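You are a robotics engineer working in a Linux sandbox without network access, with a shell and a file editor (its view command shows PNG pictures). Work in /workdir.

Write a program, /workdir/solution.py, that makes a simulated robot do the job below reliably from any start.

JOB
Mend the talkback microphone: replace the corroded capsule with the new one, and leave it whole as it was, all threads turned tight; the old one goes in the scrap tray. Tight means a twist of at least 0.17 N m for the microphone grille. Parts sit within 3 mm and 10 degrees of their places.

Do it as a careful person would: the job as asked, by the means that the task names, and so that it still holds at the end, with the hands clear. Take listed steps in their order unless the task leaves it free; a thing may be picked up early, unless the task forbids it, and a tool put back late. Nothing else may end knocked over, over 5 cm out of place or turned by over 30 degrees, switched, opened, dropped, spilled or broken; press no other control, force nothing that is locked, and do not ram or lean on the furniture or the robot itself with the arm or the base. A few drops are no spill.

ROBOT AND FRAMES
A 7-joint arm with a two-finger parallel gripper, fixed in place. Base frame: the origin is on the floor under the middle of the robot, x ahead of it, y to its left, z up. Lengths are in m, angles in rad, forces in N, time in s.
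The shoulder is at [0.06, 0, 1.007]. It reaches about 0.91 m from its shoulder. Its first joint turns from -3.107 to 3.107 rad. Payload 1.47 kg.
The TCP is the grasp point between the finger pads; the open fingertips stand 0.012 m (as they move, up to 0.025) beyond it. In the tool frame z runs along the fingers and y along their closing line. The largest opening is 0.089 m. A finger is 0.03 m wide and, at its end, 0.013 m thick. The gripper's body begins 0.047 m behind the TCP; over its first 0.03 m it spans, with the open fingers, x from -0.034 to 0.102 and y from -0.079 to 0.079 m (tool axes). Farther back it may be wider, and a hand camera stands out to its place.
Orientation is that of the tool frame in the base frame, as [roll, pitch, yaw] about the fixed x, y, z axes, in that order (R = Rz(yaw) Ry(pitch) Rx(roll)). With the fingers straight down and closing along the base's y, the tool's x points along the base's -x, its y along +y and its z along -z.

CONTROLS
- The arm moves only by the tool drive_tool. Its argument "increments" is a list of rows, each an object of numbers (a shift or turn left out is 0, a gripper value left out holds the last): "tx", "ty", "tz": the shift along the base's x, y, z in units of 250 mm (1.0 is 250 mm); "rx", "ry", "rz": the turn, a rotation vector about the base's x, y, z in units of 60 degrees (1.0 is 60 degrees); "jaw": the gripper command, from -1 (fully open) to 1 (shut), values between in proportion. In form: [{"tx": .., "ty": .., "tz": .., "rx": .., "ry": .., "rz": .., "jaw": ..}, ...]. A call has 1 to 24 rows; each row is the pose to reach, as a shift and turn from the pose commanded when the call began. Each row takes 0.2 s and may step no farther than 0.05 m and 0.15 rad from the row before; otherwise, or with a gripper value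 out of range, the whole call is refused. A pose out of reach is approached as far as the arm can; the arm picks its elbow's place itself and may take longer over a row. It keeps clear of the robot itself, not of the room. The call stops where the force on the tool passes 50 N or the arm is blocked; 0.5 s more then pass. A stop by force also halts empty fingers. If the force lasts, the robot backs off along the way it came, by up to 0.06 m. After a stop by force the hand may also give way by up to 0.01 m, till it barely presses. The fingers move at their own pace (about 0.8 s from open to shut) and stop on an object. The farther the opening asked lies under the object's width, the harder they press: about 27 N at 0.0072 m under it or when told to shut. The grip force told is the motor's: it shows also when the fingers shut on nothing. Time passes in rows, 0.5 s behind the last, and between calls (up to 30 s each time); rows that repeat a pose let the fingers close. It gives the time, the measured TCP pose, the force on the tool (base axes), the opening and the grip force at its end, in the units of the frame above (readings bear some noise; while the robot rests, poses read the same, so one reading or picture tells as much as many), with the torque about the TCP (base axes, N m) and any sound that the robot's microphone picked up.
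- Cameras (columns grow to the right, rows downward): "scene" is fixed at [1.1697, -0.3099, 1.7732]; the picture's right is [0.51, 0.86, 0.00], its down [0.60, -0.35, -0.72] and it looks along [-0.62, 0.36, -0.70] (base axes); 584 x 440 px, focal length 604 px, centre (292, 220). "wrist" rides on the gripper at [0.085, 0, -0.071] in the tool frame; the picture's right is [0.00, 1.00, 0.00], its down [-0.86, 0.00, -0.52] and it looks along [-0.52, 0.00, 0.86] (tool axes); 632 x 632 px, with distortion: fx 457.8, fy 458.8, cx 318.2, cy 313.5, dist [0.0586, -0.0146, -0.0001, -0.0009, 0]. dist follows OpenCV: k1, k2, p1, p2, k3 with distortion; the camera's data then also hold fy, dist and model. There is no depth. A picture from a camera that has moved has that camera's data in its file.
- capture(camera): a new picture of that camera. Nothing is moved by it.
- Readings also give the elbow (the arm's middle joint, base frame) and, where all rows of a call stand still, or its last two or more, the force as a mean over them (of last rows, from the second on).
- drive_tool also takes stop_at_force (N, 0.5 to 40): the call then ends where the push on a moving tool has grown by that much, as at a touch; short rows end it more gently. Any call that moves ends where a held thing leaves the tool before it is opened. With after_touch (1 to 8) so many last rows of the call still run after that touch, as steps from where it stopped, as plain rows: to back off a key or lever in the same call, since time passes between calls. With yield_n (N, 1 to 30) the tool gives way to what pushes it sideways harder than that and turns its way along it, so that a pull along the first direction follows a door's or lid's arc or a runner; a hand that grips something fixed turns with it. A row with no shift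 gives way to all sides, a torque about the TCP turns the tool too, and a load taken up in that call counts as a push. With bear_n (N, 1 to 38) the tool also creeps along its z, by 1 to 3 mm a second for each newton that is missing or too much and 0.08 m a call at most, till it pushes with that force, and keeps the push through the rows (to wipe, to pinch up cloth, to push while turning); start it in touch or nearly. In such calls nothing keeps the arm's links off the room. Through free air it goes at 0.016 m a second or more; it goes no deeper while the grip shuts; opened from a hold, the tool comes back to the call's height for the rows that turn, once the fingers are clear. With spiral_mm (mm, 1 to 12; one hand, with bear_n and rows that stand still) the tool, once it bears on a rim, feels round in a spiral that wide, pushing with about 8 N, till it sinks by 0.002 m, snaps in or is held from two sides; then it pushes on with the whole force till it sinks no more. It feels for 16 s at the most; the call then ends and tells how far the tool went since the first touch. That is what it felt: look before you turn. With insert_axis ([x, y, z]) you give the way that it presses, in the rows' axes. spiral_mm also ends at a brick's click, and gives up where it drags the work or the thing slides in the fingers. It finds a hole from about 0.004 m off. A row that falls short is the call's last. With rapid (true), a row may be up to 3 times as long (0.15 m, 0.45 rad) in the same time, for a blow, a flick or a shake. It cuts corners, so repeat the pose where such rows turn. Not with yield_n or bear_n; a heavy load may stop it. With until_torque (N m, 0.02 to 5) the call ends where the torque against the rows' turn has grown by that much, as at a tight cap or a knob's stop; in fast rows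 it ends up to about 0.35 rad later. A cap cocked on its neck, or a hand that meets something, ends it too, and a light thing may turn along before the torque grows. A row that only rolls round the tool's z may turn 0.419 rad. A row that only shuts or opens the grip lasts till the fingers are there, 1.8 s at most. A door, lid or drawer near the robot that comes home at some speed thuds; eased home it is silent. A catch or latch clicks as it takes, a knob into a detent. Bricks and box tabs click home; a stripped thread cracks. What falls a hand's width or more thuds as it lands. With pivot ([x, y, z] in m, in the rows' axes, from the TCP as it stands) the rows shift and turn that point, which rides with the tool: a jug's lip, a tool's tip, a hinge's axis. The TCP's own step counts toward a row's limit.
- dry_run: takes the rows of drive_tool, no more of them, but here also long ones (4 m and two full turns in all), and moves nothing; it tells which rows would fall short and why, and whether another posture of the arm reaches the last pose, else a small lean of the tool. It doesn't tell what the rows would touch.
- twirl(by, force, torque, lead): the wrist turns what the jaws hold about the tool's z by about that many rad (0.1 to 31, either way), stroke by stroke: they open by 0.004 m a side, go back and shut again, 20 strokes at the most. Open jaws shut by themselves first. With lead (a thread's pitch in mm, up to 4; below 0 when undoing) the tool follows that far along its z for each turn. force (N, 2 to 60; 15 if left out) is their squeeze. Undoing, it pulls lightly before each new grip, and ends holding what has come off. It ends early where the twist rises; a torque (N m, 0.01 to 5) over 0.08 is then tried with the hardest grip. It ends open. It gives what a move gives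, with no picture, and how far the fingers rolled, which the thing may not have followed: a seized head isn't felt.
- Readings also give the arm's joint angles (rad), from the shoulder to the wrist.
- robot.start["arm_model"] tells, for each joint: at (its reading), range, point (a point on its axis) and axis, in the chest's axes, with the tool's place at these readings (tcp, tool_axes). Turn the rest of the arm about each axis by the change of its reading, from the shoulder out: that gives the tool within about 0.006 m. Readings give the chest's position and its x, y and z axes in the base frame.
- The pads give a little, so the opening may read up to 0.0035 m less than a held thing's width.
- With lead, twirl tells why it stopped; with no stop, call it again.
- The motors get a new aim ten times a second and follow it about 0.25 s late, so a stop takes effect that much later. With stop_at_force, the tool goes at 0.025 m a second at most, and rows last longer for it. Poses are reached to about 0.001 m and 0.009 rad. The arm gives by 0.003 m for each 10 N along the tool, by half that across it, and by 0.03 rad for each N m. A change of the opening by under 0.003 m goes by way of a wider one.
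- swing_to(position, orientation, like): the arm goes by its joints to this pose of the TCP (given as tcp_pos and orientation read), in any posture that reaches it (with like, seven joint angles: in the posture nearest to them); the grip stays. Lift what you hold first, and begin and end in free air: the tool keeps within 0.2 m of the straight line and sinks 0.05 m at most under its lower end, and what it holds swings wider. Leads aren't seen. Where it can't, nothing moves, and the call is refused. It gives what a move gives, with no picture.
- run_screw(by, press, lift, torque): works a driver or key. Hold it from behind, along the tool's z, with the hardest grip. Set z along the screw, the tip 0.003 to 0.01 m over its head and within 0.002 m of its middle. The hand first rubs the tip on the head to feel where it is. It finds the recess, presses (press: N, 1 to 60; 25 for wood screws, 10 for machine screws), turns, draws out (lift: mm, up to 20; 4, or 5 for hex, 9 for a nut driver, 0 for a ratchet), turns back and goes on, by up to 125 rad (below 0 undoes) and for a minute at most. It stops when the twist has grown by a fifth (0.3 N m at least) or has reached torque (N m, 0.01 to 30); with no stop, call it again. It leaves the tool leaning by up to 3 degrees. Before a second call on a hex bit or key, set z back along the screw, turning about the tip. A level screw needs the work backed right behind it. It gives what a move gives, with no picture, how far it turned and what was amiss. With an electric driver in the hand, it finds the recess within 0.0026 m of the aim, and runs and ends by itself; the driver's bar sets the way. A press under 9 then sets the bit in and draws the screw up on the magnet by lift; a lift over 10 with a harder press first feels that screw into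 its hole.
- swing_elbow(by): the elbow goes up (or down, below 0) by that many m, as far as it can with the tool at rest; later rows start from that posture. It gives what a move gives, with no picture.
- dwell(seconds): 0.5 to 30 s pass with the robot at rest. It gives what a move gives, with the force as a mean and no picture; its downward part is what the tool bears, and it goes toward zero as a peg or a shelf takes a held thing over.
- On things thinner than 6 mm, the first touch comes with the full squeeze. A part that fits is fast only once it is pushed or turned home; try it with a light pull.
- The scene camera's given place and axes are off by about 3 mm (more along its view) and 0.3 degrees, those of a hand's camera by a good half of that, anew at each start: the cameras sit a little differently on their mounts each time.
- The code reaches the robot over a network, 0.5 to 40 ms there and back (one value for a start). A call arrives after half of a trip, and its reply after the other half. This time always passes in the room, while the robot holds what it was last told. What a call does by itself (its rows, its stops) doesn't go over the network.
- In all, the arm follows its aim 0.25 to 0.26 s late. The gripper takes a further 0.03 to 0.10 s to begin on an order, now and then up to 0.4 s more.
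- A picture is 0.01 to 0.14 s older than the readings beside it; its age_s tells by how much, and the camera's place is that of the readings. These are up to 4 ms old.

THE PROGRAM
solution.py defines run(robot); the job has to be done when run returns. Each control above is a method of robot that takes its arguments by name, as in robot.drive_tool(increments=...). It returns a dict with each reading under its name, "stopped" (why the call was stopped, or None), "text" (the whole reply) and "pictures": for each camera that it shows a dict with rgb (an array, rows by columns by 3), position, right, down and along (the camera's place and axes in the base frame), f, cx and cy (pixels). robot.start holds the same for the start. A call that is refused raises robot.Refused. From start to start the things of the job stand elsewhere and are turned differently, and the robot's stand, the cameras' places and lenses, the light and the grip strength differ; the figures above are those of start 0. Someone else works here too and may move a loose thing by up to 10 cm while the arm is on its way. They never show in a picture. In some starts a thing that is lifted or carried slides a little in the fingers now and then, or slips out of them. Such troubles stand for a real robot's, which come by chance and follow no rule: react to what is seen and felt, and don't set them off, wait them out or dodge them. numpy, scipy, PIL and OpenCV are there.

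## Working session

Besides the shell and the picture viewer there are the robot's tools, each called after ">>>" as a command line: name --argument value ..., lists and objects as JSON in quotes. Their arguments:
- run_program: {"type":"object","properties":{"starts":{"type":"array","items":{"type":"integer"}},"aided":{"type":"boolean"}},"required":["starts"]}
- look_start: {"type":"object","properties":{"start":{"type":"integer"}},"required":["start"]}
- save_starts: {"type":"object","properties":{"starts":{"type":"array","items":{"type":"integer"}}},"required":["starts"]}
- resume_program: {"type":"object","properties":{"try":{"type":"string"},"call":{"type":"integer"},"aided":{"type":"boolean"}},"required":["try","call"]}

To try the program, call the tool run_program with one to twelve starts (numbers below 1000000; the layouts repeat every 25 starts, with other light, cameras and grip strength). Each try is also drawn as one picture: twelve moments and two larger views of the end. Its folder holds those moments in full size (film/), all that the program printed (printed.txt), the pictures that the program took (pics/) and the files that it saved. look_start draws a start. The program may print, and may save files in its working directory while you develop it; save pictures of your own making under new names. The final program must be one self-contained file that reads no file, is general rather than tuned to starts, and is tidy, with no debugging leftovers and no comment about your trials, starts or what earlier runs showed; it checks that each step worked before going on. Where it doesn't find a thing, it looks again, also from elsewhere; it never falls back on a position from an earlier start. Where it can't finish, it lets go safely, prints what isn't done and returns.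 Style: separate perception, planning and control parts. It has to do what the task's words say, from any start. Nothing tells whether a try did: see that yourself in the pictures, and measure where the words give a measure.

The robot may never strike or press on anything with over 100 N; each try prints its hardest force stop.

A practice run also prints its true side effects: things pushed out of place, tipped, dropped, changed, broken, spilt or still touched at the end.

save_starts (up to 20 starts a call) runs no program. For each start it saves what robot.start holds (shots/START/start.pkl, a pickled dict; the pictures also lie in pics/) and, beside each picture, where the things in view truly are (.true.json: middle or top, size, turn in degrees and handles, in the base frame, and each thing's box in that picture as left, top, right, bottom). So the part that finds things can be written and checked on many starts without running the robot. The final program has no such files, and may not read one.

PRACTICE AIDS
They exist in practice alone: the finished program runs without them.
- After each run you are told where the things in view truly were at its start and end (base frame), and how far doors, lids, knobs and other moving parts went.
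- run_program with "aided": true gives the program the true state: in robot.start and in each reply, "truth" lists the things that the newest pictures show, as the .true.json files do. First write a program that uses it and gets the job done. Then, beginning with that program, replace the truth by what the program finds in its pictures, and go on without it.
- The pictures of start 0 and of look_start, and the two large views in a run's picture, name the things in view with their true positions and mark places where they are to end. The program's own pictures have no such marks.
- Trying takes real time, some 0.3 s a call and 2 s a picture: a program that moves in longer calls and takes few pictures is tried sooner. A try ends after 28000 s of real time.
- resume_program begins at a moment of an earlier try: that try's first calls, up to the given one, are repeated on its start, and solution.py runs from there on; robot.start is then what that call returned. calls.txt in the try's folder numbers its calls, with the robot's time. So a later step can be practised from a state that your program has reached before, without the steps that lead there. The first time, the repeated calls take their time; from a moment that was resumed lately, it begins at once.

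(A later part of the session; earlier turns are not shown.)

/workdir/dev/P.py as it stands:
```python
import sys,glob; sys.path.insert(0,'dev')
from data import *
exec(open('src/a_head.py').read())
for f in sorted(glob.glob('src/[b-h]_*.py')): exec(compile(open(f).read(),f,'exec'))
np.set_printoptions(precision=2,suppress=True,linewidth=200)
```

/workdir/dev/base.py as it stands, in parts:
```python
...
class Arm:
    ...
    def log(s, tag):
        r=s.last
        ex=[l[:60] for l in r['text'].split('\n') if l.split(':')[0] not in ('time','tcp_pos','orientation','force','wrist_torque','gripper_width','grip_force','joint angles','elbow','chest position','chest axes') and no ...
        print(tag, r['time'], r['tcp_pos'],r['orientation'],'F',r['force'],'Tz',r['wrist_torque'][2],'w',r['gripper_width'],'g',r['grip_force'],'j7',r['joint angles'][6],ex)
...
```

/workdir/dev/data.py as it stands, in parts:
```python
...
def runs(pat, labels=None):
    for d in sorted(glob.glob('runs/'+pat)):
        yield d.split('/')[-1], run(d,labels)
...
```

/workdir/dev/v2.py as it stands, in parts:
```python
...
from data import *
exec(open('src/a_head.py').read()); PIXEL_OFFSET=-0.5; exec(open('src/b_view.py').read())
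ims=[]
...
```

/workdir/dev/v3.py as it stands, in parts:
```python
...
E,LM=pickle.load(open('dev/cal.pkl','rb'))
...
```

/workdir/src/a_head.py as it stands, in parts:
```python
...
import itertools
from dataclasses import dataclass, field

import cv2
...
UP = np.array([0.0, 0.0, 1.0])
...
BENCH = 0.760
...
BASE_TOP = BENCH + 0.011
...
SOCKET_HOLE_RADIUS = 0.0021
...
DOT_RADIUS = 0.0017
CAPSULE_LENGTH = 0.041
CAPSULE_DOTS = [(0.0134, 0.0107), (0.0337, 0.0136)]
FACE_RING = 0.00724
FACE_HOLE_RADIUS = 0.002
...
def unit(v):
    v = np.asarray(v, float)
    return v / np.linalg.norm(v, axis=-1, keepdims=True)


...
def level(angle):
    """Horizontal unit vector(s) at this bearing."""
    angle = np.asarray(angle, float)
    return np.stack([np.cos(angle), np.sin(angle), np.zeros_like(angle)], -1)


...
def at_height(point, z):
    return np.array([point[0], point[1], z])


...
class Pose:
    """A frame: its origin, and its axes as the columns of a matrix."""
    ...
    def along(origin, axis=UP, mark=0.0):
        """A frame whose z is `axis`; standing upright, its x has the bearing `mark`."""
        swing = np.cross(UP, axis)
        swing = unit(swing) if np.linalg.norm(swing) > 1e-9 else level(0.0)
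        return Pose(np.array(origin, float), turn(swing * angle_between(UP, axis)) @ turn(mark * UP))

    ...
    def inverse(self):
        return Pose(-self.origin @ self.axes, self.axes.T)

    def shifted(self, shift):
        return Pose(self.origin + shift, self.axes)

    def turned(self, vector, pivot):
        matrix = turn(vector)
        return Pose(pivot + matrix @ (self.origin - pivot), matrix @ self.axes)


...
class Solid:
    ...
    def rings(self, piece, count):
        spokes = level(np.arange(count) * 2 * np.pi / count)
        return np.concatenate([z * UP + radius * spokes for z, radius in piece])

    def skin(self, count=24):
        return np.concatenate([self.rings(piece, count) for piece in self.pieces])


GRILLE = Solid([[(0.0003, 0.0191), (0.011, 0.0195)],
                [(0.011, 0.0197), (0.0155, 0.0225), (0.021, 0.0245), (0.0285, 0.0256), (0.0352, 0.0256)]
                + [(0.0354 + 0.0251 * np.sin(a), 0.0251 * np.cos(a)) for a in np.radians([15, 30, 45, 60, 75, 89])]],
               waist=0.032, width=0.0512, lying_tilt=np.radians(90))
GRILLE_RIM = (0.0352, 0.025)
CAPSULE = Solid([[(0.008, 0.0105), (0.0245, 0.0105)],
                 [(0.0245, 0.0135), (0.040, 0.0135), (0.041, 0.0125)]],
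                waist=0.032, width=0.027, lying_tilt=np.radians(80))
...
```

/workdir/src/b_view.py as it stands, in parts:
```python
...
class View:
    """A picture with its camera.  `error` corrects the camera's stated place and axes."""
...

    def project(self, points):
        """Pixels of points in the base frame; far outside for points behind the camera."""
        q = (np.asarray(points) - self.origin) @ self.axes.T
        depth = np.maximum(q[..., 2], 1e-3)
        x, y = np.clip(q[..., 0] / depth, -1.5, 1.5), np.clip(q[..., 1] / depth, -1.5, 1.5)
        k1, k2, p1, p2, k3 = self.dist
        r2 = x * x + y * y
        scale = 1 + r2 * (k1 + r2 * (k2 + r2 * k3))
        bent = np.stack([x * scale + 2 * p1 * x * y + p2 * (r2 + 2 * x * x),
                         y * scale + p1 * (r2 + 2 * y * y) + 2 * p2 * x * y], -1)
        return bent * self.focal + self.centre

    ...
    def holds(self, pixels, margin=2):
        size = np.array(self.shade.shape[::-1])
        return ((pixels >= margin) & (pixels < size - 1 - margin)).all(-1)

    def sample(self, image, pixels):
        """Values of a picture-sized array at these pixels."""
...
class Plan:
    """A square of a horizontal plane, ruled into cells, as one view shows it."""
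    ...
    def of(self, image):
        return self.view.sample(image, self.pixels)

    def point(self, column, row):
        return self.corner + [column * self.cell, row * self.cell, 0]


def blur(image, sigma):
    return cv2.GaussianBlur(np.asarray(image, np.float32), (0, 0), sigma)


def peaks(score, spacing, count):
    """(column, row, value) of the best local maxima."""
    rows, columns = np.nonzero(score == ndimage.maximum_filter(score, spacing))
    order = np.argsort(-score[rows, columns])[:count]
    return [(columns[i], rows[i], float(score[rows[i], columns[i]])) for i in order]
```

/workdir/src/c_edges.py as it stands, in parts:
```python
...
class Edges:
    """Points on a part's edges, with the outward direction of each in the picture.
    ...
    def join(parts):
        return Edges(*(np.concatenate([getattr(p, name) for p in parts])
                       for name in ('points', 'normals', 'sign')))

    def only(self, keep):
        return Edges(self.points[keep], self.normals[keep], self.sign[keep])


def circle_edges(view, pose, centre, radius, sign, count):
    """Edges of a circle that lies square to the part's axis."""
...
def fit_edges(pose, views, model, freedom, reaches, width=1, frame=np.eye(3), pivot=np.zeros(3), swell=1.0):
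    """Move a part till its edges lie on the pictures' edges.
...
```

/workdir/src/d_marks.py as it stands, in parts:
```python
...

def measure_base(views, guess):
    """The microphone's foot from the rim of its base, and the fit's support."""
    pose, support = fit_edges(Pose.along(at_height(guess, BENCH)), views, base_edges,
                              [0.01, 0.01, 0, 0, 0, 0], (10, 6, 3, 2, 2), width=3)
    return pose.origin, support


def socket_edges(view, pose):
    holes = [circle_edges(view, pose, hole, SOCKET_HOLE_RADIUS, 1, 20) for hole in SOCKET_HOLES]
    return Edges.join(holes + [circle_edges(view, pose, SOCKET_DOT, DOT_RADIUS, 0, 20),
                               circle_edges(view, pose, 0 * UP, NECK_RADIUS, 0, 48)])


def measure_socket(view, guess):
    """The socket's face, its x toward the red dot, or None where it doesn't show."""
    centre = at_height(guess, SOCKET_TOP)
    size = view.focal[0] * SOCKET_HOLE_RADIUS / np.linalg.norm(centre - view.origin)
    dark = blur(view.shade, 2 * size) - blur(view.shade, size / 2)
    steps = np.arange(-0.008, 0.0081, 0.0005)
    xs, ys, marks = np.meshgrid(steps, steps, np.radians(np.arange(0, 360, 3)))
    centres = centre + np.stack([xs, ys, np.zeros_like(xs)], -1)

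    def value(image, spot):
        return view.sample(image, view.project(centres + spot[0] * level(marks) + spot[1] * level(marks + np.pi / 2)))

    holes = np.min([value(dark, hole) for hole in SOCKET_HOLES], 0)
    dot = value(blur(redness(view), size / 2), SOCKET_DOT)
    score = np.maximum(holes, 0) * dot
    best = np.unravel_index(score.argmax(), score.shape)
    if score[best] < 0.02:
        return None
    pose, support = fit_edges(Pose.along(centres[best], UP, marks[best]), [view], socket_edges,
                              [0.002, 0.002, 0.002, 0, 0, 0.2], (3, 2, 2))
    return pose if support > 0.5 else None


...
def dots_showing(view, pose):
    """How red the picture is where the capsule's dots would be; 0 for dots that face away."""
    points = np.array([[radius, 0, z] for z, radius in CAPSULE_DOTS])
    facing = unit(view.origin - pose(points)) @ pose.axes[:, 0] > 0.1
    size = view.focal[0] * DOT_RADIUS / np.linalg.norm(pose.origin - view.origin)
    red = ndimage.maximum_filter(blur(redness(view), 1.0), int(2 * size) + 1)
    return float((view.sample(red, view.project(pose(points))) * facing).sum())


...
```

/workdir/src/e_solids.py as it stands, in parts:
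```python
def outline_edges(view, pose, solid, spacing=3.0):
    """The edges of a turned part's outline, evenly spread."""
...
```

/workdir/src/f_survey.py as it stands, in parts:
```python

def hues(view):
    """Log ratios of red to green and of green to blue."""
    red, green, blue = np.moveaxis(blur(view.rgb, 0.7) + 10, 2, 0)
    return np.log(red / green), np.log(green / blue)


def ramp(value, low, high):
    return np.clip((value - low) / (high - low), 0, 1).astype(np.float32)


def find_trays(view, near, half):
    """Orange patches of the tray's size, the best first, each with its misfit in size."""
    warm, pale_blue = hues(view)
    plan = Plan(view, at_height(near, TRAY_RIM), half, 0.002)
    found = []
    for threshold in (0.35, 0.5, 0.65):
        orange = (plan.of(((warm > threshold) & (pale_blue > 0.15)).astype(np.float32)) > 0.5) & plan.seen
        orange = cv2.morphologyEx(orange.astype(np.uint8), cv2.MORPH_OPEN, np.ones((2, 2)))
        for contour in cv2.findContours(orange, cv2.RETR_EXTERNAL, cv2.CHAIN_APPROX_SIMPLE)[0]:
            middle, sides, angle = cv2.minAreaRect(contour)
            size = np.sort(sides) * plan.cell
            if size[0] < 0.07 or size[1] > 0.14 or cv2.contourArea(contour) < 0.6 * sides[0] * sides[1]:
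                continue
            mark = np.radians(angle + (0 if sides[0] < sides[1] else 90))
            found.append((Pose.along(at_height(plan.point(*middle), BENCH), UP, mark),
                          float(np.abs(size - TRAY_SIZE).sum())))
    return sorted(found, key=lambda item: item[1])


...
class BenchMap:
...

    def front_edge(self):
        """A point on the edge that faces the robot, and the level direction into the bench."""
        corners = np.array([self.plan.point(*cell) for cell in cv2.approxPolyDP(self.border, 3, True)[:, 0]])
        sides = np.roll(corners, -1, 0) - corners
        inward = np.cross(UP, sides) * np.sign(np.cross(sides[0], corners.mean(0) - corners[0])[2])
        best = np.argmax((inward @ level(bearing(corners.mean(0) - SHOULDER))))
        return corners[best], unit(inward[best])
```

```bash
cd /workdir && head -c 5200 runs/014_start7/printed.txt | cut -c1-420; grep -rh "heard\|snap\|pop" runs/0*/printed.txt | grep -o "heard[^']*" | sort | uniq -c; grep -h "held thing" runs/013_start0/printed.txt | head -2 | cut -c1-300
```

```text
settle [0.1 0.  0.2] [ 5.  2. -2.] | settle [0.1 0.  0.3] [-8.  2.  7.] | settle [-0.7  0.5 -0.6] [-1. -4. -2.] | settle [-0.4  0.2  0.9] [ 5.  4. -2.] | settle [-0.2  0.1  0. ] [ 0. -3.  5.] | settle [-0.1  0.2  0. ] [ 3. -0.  3.] | 
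(array([-0.005, -0.008, -0.01 ]), array([ 0.1,  0.1, -0.2]))
up 0.8951 [-2.7  0.9 -1.7] up 0.8951 [-2.5  0.9 -2.1] up 0.8951 [-2.   1.4 -4.1] up 0.8951 [-1.4  2.6 -6.3] 
bear 36.1 [0.6259, 0.1751, 0.8951] [3.138, 0.002, -2.347] F [-7.7, -0.1, 7.3] Tz -0.01 w 0.0495 g 28.2 j7 2.775 ['mean force: [-6.77, 0.1, 4.95]']
stroke 40.2 [0.6262, 0.1753, 0.8959] [3.14, 0.0, 2.857] F [-5.9, 0.6, 5.3] Tz -0.04 w 0.0495 g 27.7 j7 -2.117 []
[('talkb', 0.812, -103.0), ('micro', 0.885, -165.0)]
bear 49.2 [0.6258, 0.1752, 0.8972] [-3.138, 0.0, -2.339] F [-4.8, -0.1, 5.9] Tz -0.02 w 0.0498 g 27.9 j7 2.712 ['mean force: [-4.93, -0.33, 4.89]']
stroke 52.7 [0.6262, 0.1752, 0.8981] [-3.138, -0.004, 2.859] F [-4.9, -0.2, 5.4] Tz -0.04 w 0.0498 g 27.7 j7 -2.182 []
[('talkb', 0.812, -103.0), ('micro', 0.886, 133.0)]
bear 61.0 [0.6262, 0.1756, 0.896] [-3.14, 0.0, -2.339] F [-3.0, -1.2, 7.3] Tz -0.03 w 0.0497 g 27.6 j7 2.662 ['mean force: [-2.38, -1.09, 5.49]']
stroke 64.5 [0.6265, 0.1749, 0.897] [-3.141, 0.0, 2.859] F [-2.2, -1.6, 6.1] Tz -0.02 w 0.0497 g 27.4 j7 -2.236 []
[('talkb', 0.812, -103.0), ('micro', 0.887, 70.0)]
bear 72.8 [0.6255, 0.1748, 0.8977] [-3.14, 0.001, -2.342] F [-0.9, -1.4, 7.2] Tz 0.04 w 0.0497 g 27.7 j7 2.628 ['mean force: [0.03, -1.62, 5.49]']
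stroke 76.5 [0.6254, 0.1756, 0.8979] [-3.14, 0.002, 2.861] F [0.6, -1.3, 5.0] Tz -0.03 w 0.0497 g 28.0 j7 -2.281 []
[('talkb', 0.812, -103.0), ('micro', 0.887, 8.0)]
unload 77.3 [0.6249, 0.1754, 0.8979] [-3.14, 0.0, 2.862] F [0.6, 0.9, 2.2] Tz 0.01 w 0.0497 g 27.9 j7 -2.283 []
pull 78.5 [0.6252, 0.1754, 0.8994] [-3.138, -0.003, 2.861] F [1.2, 0.5, -0.2] Tz 0.0 w 0.0497 g 28.0 j7 -2.283 ['stopped in row 3: the force on the tool changed by as much a']
[('talkb', 0.812, -103.0), ('micro', 0.889, 8.0)]
seat 79.6 [0.6249, 0.1754, 0.8981] [-3.138, -0.002, 2.861] F [0.6, -0.7, 0.2] Tz -0.01 w 0.0497 g 27.8 j7 -2.283 ['stopped in row 3: the force on the tool changed by as much a']
stroke 84.1 [0.6254, 0.1748, 0.8973] [-3.14, -0.006, -2.14] F [-2.7, -1.0, 7.1] Tz 0.01 w 0.0497 g 27.9 j7 2.407 []
[('talkb', 0.812, -103.0), ('micro', 0.887, 81.0)]
stroke 95.8 [0.6257, 0.1751, 0.8963] [-3.14, -0.002, -2.138] F [-0.9, 1.5, 5.4] Tz 0.02 w 0.0493 g 27.2 j7 2.391 []
[('talkb', 0.812, -103.0), ('micro', 0.886, 155.0)]
stroke 107.2 [0.6263, 0.176, 0.8949] [-3.14, 0.003, -2.134] F [-2.9, 0.9, 5.8] Tz 0.01 w 0.0492 g 28.1 j7 2.368 []
[('talkb', 0.812, -103.0), ('micro', 0.885, -131.0)]
stroke 120.6 [0.6256, 0.1755, 0.8948] [-3.14, -0.003, -0.541] F [-4.6, -2.9, 5.2] Tz 0.03 w 0.0495 g 28.5 j7 0.852 []
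[('talkb', 0.812, -103.0), ('micro', 0.885, 34.0)]
stroke 129.4 [0.6261, 0.1752, 0.895] [3.142, 0.001, 2.353] F [0.8, 0.9, 1.1] Tz -0.17 w 0.0485 g 26.1 j7 -1.88 ['stopped in row 5: the torque grew by the amount asked; the c']
[('talkb', 0.812, -103.0), ('micro', 0.884, 1.0)]
{'stopped': 'stopped in row 5: the torque grew by the amount asked; the commanded pose is now the measured one', 'text': "time: 129.4\ntcp_pos: [0.6261, 0.1752, 0.895]\norientation: [3.142, 0.001, 2.353]\nforce: [0.8, 0.9, 1.1]\nwrist_torque: [-0.03, 0.0, -0.17]\ngripper_width: 0.0485\ngrip_force: 26.1\njoint angles: [-0.101, 0.525, 0.499, 1.606, -0.278, 1.08, -1.88]\nelbow: [0.2473, 0.0052, 1.2358]\njoints allow a t
(array([-0.002,  0.015, -0.162]), array([ 1.2, -0.6,  0. ])) 2.353 [('talkb', 0.812, -103.0), ('micro', 0.884, 1.0)]
(array([-0.025,  0.128,  0.298]), array([-1.7, -2. ,  6.2])) 2.286 [('talkb', 0.812, -103.0), ('micro', 0.884, -3.0)]
(array([-0.02 ,  0.11 ,  0.258]), array([-2.4, -2.4,  6.4])) 2.212 [('talkb', 0.812, -103.0), ('micro', 0.884, -7.0)]
(array([-0.017,  0.095,  0.715]), array([-1.8, -2.2,  5.6])) 2.142 [('talkb', 0.812, -104.0), ('micro', 0.884, -10.0)]
(array([-0.038,  0.028,  0.605]), array([ 0.1, -0.7,  4. ])) 2.058 [('talkb', 0.812, -105.0), ('micro', 0.884, -11.0)]
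(array([-0.028,  0.01 ,  0.525]), array([-0.1, -0.6,  4.5])) 1.974 [('talkb', 0.812, -105.0), ('micro', 0.884, -11.0)]
(array([-0.025,  0.102,  0.42 ]), array([-2.4, -0.8,  5.6])) 1.897 [('talkb', 0.812, -105.0), ('micro', 0.884, -11.0)]
[('talkb', 0.812, -105.0), ('micro', 0.884, -1
      9 heard: pop
     10 heard: snap
      2 heard: thud
STOP 57.7 [0.6837, 0.2451, 0.9557] [-3.136, -0.002, -0.082] F [0.3, 0.1, 0.1] Tz 0.01 w 0.0 g 22.5 j7 0.49 ['heard: thud', 'stopped in row 5: the held thing left the tool; the commande']
stopped in row 5: the held thing left the tool; the commanded pose is now the measured one
```

```bash
cd /workdir && python - <<'EOF'
s=open('src/a_head.py').read()
s=s.replace('''    def skin(self, count=24):
        return np.concatenate([self.rings(piece, count) for piece in self.pieces])
''','''    def skin(self, count=24):
        return np.concatenate([self.rings(piece, count) for piece in self.pieces + [[(0.0, PIN_RING)]]])

    def resting(self, pose, spot):
        """The part, turned as in `pose`, with its waist over the spot and its lowest point on it."""
        waist = pose(self.waist * UP)
        return pose.shifted(spot - at_height(waist, pose(self.skin())[:, 2].min()))
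''')
s=s.replace("FACE_RING =","PIN_RING = 0.005\nFACE_RING =")
s=s.replace("from dataclasses import dataclass, field","from dataclasses import dataclass\nfrom functools import cached_property")
open('src/a_head.py','w').write(s)
s=open('src/b_view.py').read()
s=s.replace('''    def project(self, points):''','''    @cached_property
    def slope(self):
        return np.dstack(np.gradient(blur(self.shade, 1.2))[::-1])

    @cached_property
    def hues(self):
        """Log ratios of red to green and of green to blue."""
        red, green, blue = np.moveaxis(blur(self.rgb, 0.7) + 10, 2, 0)
        return np.log(red / green), np.log(green / blue)

    def pixels_for(self, length, point):
        """How large this length shows at that point."""
        return self.focal[0] * length / np.linalg.norm(point - self.origin)

    def project(self, points):''')
s=s.replace('''def peaks(''','''def ramp(value, low, high):
    return np.clip((value - low) / (high - low), 0, 1).astype(np.float32)


def peaks(''')
open('src/b_view.py','w').write(s)
s=open('src/f_survey.py').read()
s=s[s.index("\ndef find_trays"):].replace("hues(view)","view.hues").replace("pale_blue","yellow").replace("(0.35, 0.5, 0.65)","(0.25, 0.35, 0.5, 0.65)")
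s=s[:s.index("\n    def front_edge")]+"\n"
open('src/f_survey.py','w').write(s)
s=open('src/d_marks.py').read()
s=s.replace("view.focal[0] * SOCKET_HOLE_RADIUS / np.linalg.norm(centre - view.origin)","view.pixels_for(SOCKET_HOLE_RADIUS, centre)").replace("view.focal[0] * DOT_RADIUS / np.linalg.norm(pose.origin - view.origin)","view.pixels_for(DOT_RADIUS, pose.origin)")
a=s.index("def measure_base"); b=s.index("def socket_edges")
s=s[:a]+'''def measure_base(view, guess):
    """The middle of the top of the microphone's base, its distance judged by its size; or None."""
    pose, support = fit_edges(Pose.along(at_height(guess, BENCH)), [view], base_edges,
                              [0.01, 0.01, 0.005, 0, 0, 0], (12, 8, 5, 3, 2, 2), width=3, swell=0)
    return pose((BASE_TOP - BENCH) * UP) if support > 0.4 else None


'''+s[b:]
open('src/d_marks.py','w').write(s)
EOF
cat >> src/e_solids.py <<'EOF'

def capsule_edges(view, pose):
    return outline_edges(view, pose, CAPSULE, 2.0)


def mesh_map(view, near):
    """Where the picture shows grey metal with many small holes."""
    warm, yellow = view.hues
    pitch = view.pixels_for(0.0033, near)
    size = 2 * int(max(pitch / 2, 2)) + 1
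    holes = cv2.morphologyEx(blur(view.shade, 0.6), cv2.MORPH_BLACKHAT, np.ones((size, size)))
    lines = np.maximum(*(cv2.morphologyEx(holes, cv2.MORPH_OPEN, np.ones(shape))
                         for shape in ((1, 2 * size), (2 * size, 1))))
    density = blur(ramp(holes - lines, 0.06, 0.3), pitch)
    return ramp(density, 0.02, 0.14) * ramp(warm, 0.55, 0.35) * ramp(yellow, 0.65, 0.45)


def blue_map(view, near):
    """Where the picture shows the new capsule's blue, or yellow next to it."""
    warm, yellow = view.hues
    cast = np.clip(np.median(warm + yellow), -0.2, 0.3)
    blue = ramp(cast - warm - yellow, 0.35, 0.65)
    beside = ndimage.maximum_filter(blur(blue, 1.0), int(view.pixels_for(0.03, near)))
    return np.maximum(blue, ramp(yellow, 0.35, 0.55) * ramp(warm, 0.5, 0.35) * beside)


def brown_map(view, near):
    """Where the picture shows the corroded capsule's brown, or verdigris next to it."""
    warm, yellow = view.hues
    brown = ramp(yellow, 0.25, 0.45) * ramp(warm, 0.12, 0.22) * ramp(warm, 0.7, 0.55)
    beside = ndimage.maximum_filter(blur(brown, 1.0), int(view.pixels_for(0.015, near)))
    return np.maximum(brown, ramp(warm, 0.05, -0.1) * ramp(yellow, -0.05, 0.05) * beside)


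@dataclass
class Part:
    """A loose part: its shape, how it shows, and where it is (None while that isn't known)."""
    name: str
    solid: Solid
    edges: object
    material: object
    pose: Pose = None

    @property
    def waist(self):
        return self.pose(self.solid.waist * UP)


def outline_scores(view, material, pose, edges, shifts):
    """For each shift of a part, how well its outline lies on edges and frames its material."""
    edges = edges.only(edges.sign != RIDGE)
    edges = edges.only(slice(None, None, max(1, len(edges.sign) // 60)))
    pixels = view.project(pose(edges.points) + shifts[:, None])
    slope = view.sample(view.slope, pixels)
    across, power = (slope * edges.normals).sum(2) ** 2, (slope ** 2).sum(2)
    score = (2 * across - power) / (power + 0.02 ** 2)
    if material is not None:
        middle = pixels.mean(1, keepdims=True)
        for scale, weight in ((0.4, 0.5), (0.8, 0.5), (1.3, -0.8)):
            score += weight * view.sample(material, middle + scale * (pixels - middle))
    return (score * view.holds(pixels)).mean(1)


def grid(first, second, half, step):
    """Shifts in the plane of two directions."""
    steps = np.arange(-round(half / step), round(half / step) + 1) * step
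    return (steps[:, None, None] * first + steps[None, :, None] * second).reshape(-1, 3)


def best_fit(views, part, poses, shifts, freedom, frame=np.eye(3), material=True):
    """The best pose of a part among these poses and shifts, refined, with its score."""
    pivot = part.solid.waist * UP
    maps = [part.material(view, poses[0].origin) if material else None for view in views]

    def scores(pose, offsets):
        return np.mean([outline_scores(view, found, pose, part.edges(view, pose), offsets)
                        for view, found in zip(views, maps)], 0)

    options = []
    for pose in poses:
        score = scores(pose, shifts)
        options.append((score.max(), pose.shifted(shifts[score.argmax()])))
    size = views[0].pixels_for(part.solid.width, poses[0].origin)
    reaches = [reach for reach in (8, 5) if reach < size / 15] + [3, 3, 2, 2]
    fits = [fit_edges(pose, views, part.edges, freedom, reaches, int(np.clip(size / 30, 1, 5)), frame, pivot, 0.3)[0]
            for _, pose in sorted(options, key=lambda option: -option[0])[:3]]
    return max(((pose, float(scores(pose, np.zeros((1, 3)))[0])) for pose in fits), key=lambda fit: fit[1])


def attitudes(solid, spot):
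    """The ways in which a part can rest on this spot."""
    tilted = [np.cos(solid.lying_tilt) * UP + np.sin(solid.lying_tilt) * level(k * np.pi / 8) for k in range(16)]
    return [solid.resting(Pose.along(spot, axis), spot) for axis in [UP, -UP] + tilted]


def find_part(view, part, near, half):
    """Poses in which the part may rest on the bench round `near`, the best first, with scores."""
    width = part.solid.width
    plan = Plan(view, at_height(near, BENCH + 0.025), half, 0.003)
    material = plan.of(part.material(view, at_height(near, BENCH))) * plan.seen
    patch = blur(material, width / 4 / plan.cell) - 0.8 * blur(material, width / plan.cell)
    found = []
    for column, row, value in peaks(patch, int(width / plan.cell) + 1, 5):
        if value > 0.12:
            poses = attitudes(part.solid, at_height(plan.point(column, row), BENCH))
            found.append(best_fit([view], part, poses, grid(level(0.0), level(np.pi / 2), 0.02, 0.002),
                                  [0.003, 0.003, 0.002, 0.05, 0.05, 0.2]))
    return sorted(found, key=lambda fit: -fit[1])


def measure_held(view, part, tool, held):
    """How a part that was taken as `held` (in the tool's frame) sits now, with the fit's score."""
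    pose = tool * held
    waist = pose(part.solid.waist * UP)
    poses = [pose.turned(angle * tool.axes[:, 1], waist) for angle in (0, -0.15, 0.15, -0.3, 0.3)]
    pose, score = best_fit([view], part, poses, grid(tool.axes[:, 0], tool.axes[:, 2], 0.014, 0.0007),
                           [0.003, 0.001, 0.003, 0.02, 0.1, 0.02], tool.axes, material=False)
    return tool.inverse() * pose, score

EOF
cat >> dev/P.py <<'EOF'
PG=Part('grille',GRILLE,grille_edges,mesh_map); PN=Part('new',CAPSULE,capsule_edges,blue_map); PO=Part('old',CAPSULE,capsule_edges,brown_map)
NAME={'grille':'microphone grille','new':'new capsule','old':'corroded capsule'}
def mid(part,p): return p((.0302 if part is PG else .0205)*UP)
EOF
cat > dev/t_find.py <<'EOF'
exec(open('dev/v3.py').read().split("if __name__")[0])
import time
for part,lab in ((PN,'over'),(PG,'grille_on_desk'),(PO,'tray_after'),(PG,'lost')):
    print(part.name,lab)
    for i,(n,rs) in enumerate(runs('013*',[lab])):
        for r in rs[:2]:
            t=r['T'].get(NAME[part.name])
            if r['cam']!='wrist' or t is None: continue
            v=View(r['pic'],E[i]); t0=time.time(); f=find_part(v,part,r['pos'],.4)
            print(' ',n[9:],' '.join('%.2f/%dmm/%d°'%(s,1000*np.linalg.norm(mid(part,p)-t['centre']),np.degrees(p.tilt)) for p,s in f[:3]),'%.1fs'%(time.time()-t0),end=' |')
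    print()
A=[]
for i,(n,rs) in enumerate(runs('013*',['grille_in_hand','new_in_hand','old_in_hand'])):
    for r in rs:
        part={'g':PG,'n':PN,'o':PO}[r['label'][0]]; t=r['T'].get(NAME[part.name])
        if t is None: continue
        v=View(r['pic'],E[i]); tool=Pose(r['pos'],Rotation.from_euler('xyz',r['ori']).as_matrix())
        h,s=measure_held(v,part,tool,Pose.along([0.003,0,.045],[0,0,-1.])); p=tool*h
        A.append((part.name,s,1000*np.linalg.norm(mid(part,p)-t['centre']),np.degrees(p.tilt)))
for k in ('grille','new','old'):
    a=np.array([x[1:] for x in A if x[0]==k]); print(k,np.percentile(a,[0,10,50,90,100],axis=0).T)
EOF
time python dev/t_find.py
```

```text
new over
  0 1.50/6mm/0° 0.5s |  1 1.61/6mm/0° 0.62/368mm/80° 0.7s |  10 1.59/16mm/81° 0.4s |  11 1.62/7mm/1° 0.74/344mm/79° 0.60/249mm/177° 1.2s |  13 1.64/6mm/0° 0.3s |  2 1.43/6mm/0° 0.3s |  3 1.47/6mm/0° 0.87/378mm/79° 0.5s |  5 1.49/5mm/1° 0.69/466mm/80° 0.6s |  6 1.68/18mm/80° 1.66/17mm/80° 0.8s |  7 1.50/7mm/0° 0.66/321mm/79° 0.7s |  8 1.66/6mm/0° 0.4s |  9 1.46/6mm/1° 0.5s |
grille grille_on_desk
  1 1.55/0mm/0° 0.45/215mm/92° 0.33/195mm/87° 2.5s |  1 1.45/0mm/1° 0.67/245mm/1° 0.65/322mm/90° 1.9s |  10 1.84/0mm/0° 0.42/233mm/89° 0.32/238mm/88° 2.5s |  10 1.90/1mm/0° 0.76/317mm/90° 0.64/248mm/0° 2.1s |  11 1.73/0mm/1° 0.54/109mm/92° 0.41/143mm/87° 2.4s |  11 1.78/4mm/7° 0.45/429mm/89° 0.44/258mm/90° 2.0s |  13 1.79/0mm/0° 0.39/215mm/90° 0.38/143mm/86° 2.8s |  13 1.91/0mm/0° 0.58/117mm/88° 0.54/273mm/92° 2.4s |  2 1.72/2mm/1° 0.51/239mm/89° 0.46/235mm/89° 2.5s |  2 1.77/0mm/0° 1.12/285mm/90° 0.77/331mm/88° 2.3s |  3 1.75/0mm/0° 0.39/225mm/89° 0.37/216mm/90° 2.8s |  3 1.65/1mm/0° 0.52/407mm/91° 0.43/274mm/91° 2.3s |  5 1.63/0mm/0° 0.40/131mm/88° 0.32/238mm/90° 2.2s |  5 1.71/1mm/5° 0.53/325mm/89°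 0.46/254mm/176° 2.2s |  6 1.74/0mm/1° 0.38/225mm/90° 0.38/153mm/91° 2.6s |  7 1.63/0mm/1° 0.40/141mm/89° 0.40/196mm/89° 2.8s |  7 1.62/2mm/8° 0.91/251mm/89° 0.38/406mm/90° 2.3s |  8 1.82/0mm/0° 0.49/104mm/175° 0.46/202mm/89° 2.6s |  8 1.91/2mm/170° 0.93/326mm/89° 0.69/281mm/90° 2.0s |  9 1.67/2mm/1° 0.38/239mm/90° 0.36/250mm/90° 2.5s |  9 1.60/0mm/1° 0.48/430mm/90° 0.46/436mm/90° 2.0s |
old tray_after
  1 1.20/368mm/84° 1.18/4mm/2° 0.83/280mm/82° 1.8s |  10 1.27/2mm/1° 0.93/352mm/82° 0.69/359mm/81° 2.2s |  11 1.40/2mm/2° 0.81/192mm/0° 0.78/380mm/79° 2.1s |  13 1.41/2mm/1° 0.98/310mm/5° 0.69/270mm/81° 2.1s |  2 1.01/3mm/1° 0.46/311mm/177° 1.0s |  3 1.39/3mm/1° 0.86/202mm/80° 0.70/332mm/80° 2.6s |  5 1.58/3mm/2° 1.15/349mm/5° 1.09/214mm/81° 2.3s |  6 1.56/4mm/2° 1.05/377mm/81° 0.97/302mm/5° 2.2s |  7 1.09/4mm/2° 0.5s |  8 1.47/4mm/3° 0.65/352mm/80° 0.63/324mm/80° 2.2s |  9 1.60/4mm/2° 0.72/300mm/79° 0.67/180mm/79° 2.0s |
grille lost
  0 1.14/2mm/92° 0.86/232mm/90° 0.86/277mm/89° 2.1s |  6 1.47/0mm/0° 0.76/234mm/89° 0.62/162mm/89° 3.2s |
grille [[ 0.42  0.59  0.66  0.74  0.78]
 [ 0.39  0.54  1.03  4.12  6.92]
 [ 0.16  0.83  2.66  8.7  18.26]]
new [[  0.3    0.53   0.7    0.79   0.83]
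 [  2.16   2.44   3.27   3.89 104.93]
 [  4.06   4.39   8.06   9.5    9.7 ]]
old [[ 0.45  0.6   0.68  0.75  0.76]
 [ 1.06  2.05  2.85  5.04 10.99]
 [ 1.59  2.83  4.83  7.96 11.96]]
real	2m47.315s
user	2m48.423s
sys	0m4.417s
```

```bash
cd /workdir && python - <<'EOF'
s=open('src/e_solids.py').read()
a=s.index("    fits = [fit_edges(pose, views, part.edges"); b=s.index("def attitudes")
s=s[:a]+'''    fits = [fit_edges(pose, views, part.edges, freedom, reaches, int(np.clip(size / 30, 1, 5)), frame, pivot, 0.3)
            for _, pose in sorted(options, key=lambda option: -option[0])[:finalists]]
    return max(((pose, float(scores(pose, np.zeros((1, 3)))[0]) / 2 + support) for pose, support in fits),
               key=lambda fit: fit[1])


'''+s[b:]
s=s.replace("frame=np.eye(3), material=True):","frame=np.eye(3), material=True, finalists=4):")
s=s.replace('''def capsule_edges(view, pose):
    return outline_edges(view, pose, CAPSULE, 2.0)
''','''def old_capsule_edges(view, pose):
    return outline_edges(view, pose, CAPSULE, 2.0)


def new_capsule_edges(view, pose):
    """The new capsule's outline and, where it shows, the border of its yellow face."""
    face = circle_edges(view, pose, CAPSULE_LENGTH * UP, FACE_RADIUS, 0, 48)
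    showing = unit(view.origin - pose(face.points)) @ pose.axis > 0.15
    return Edges.join([outline_edges(view, pose, CAPSULE, 2.0), face.only(showing)])
''')
s=s.replace("for angle in (0, -0.15, 0.15, -0.3, 0.3)]","for angle in (0, -0.08, 0.08, -0.2, 0.2, -0.35, 0.35)]").replace("tool.axes, material=False)","tool.axes, material=False, finalists=7)")
s=s.replace("edges.only(edges.sign != RIDGE)","edges.only(edges.sign != RIDGE)")
open('src/e_solids.py','w').write(s)
s=open('src/a_head.py').read()
s=s.replace("FACE_RING =","FACE_RADIUS = 0.0121\nFACE_RING =").replace("(0.040, 0.0135), (0.041, 0.0125)","(0.0395, 0.0135), (0.041, 0.0125)")
open('src/a_head.py','w').write(s)
s=open('dev/P.py').read().replace("CAPSULE,capsule_edges,blue","CAPSULE,new_capsule_edges,blue").replace("CAPSULE,capsule_edges,brown","CAPSULE,old_capsule_edges,brown")
open('dev/P.py','w').write(s)
s=open('dev/t_find.py').read()
open('dev/t_held.py','w').write(s[:s.index("for part,lab")]+s[s.index("A=[]"):].replace("        A.append(","        if part is PG and np.degrees(p.tilt)>2.5: print(n,r['pos'][2],s,np.degrees(p.tilt),t['tilt'],1000*(mid(part,p)-t['centre']))\n        A.append("))
EOF
time python dev/t_held.py
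```

```text
013_start0 0.898 0.8504834267983441 9.104290635800286 0 [ 2.87 -0.49 -1.35]
013_start1 0.897 0.8266263757139898 4.4134327507797435 0 [ 2.55 -0.18 -4.85]
013_start10 0.8984 0.9110173640788162 3.6094198215920286 0 [-0.12  0.11 -2.16]
013_start10 0.9026 1.0405385632046364 3.1852538033699784 1 [ 0.58  0.2  -1.79]
013_start13 0.9587 1.0426715831681377 5.038378621442943 0 [ 1.67  0.2  -1.22]
013_start2 0.8997 0.9683984270709607 6.177488684002489 1 [-0.42  0.59 -1.12]
013_start3 0.8982 0.8289179317039239 4.374817901326577 0 [-0.07 -0.19 -2.49]
013_start3 0.8967 0.9088964018137474 8.143382262705185 0 [ 1.72 -0.08 -0.49]
013_start5 0.8983 0.9062092965632718 2.56140052028018 0 [-0.95  0.21  0.58]
013_start6 0.8987 0.8436113219949599 8.310680256340715 0 [ 0.81 -0.12 -1.17]
013_start6 0.8704 1.0347495330083885 2.662534946920565 2 [-0.19  0.63  0.09]
013_start7 0.955 0.8017081153361942 5.622072910632398 0 [ 1.87 -1.04 -1.3 ]
013_start8 0.8982 0.9216005612457525 2.5578547229243367 0 [-1.2  -0.27 -0.19]
013_start8 0.8983 0.8968707464682903 6.517112437143668 0 [ 4.14  0.22 -0.79]
013_start9 0.8896 0.8424053373497866 7.967641388137639 0 [ 0.55 -0.4  -0.02]
grille [[0.8  0.9  1.01 1.1  1.18]
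 [0.18 0.46 0.78 2.36 5.48]
 [0.16 0.68 1.16 5.39 9.1 ]]
new [[  0.41   0.92   1.03   1.09   1.11]
 [  0.99   1.39   2.9    4.18 106.47]
 [  0.2    0.32   5.93   9.3   13.53]]
old [[ 0.73  0.96  1.07  1.17  1.18]
 [ 1.03  1.83  2.96  4.36  5.09]
 [ 1.8   3.17  5.38  7.79 10.64]]
real	2m46.695s
user	2m47.888s
sys	0m8.264s
```

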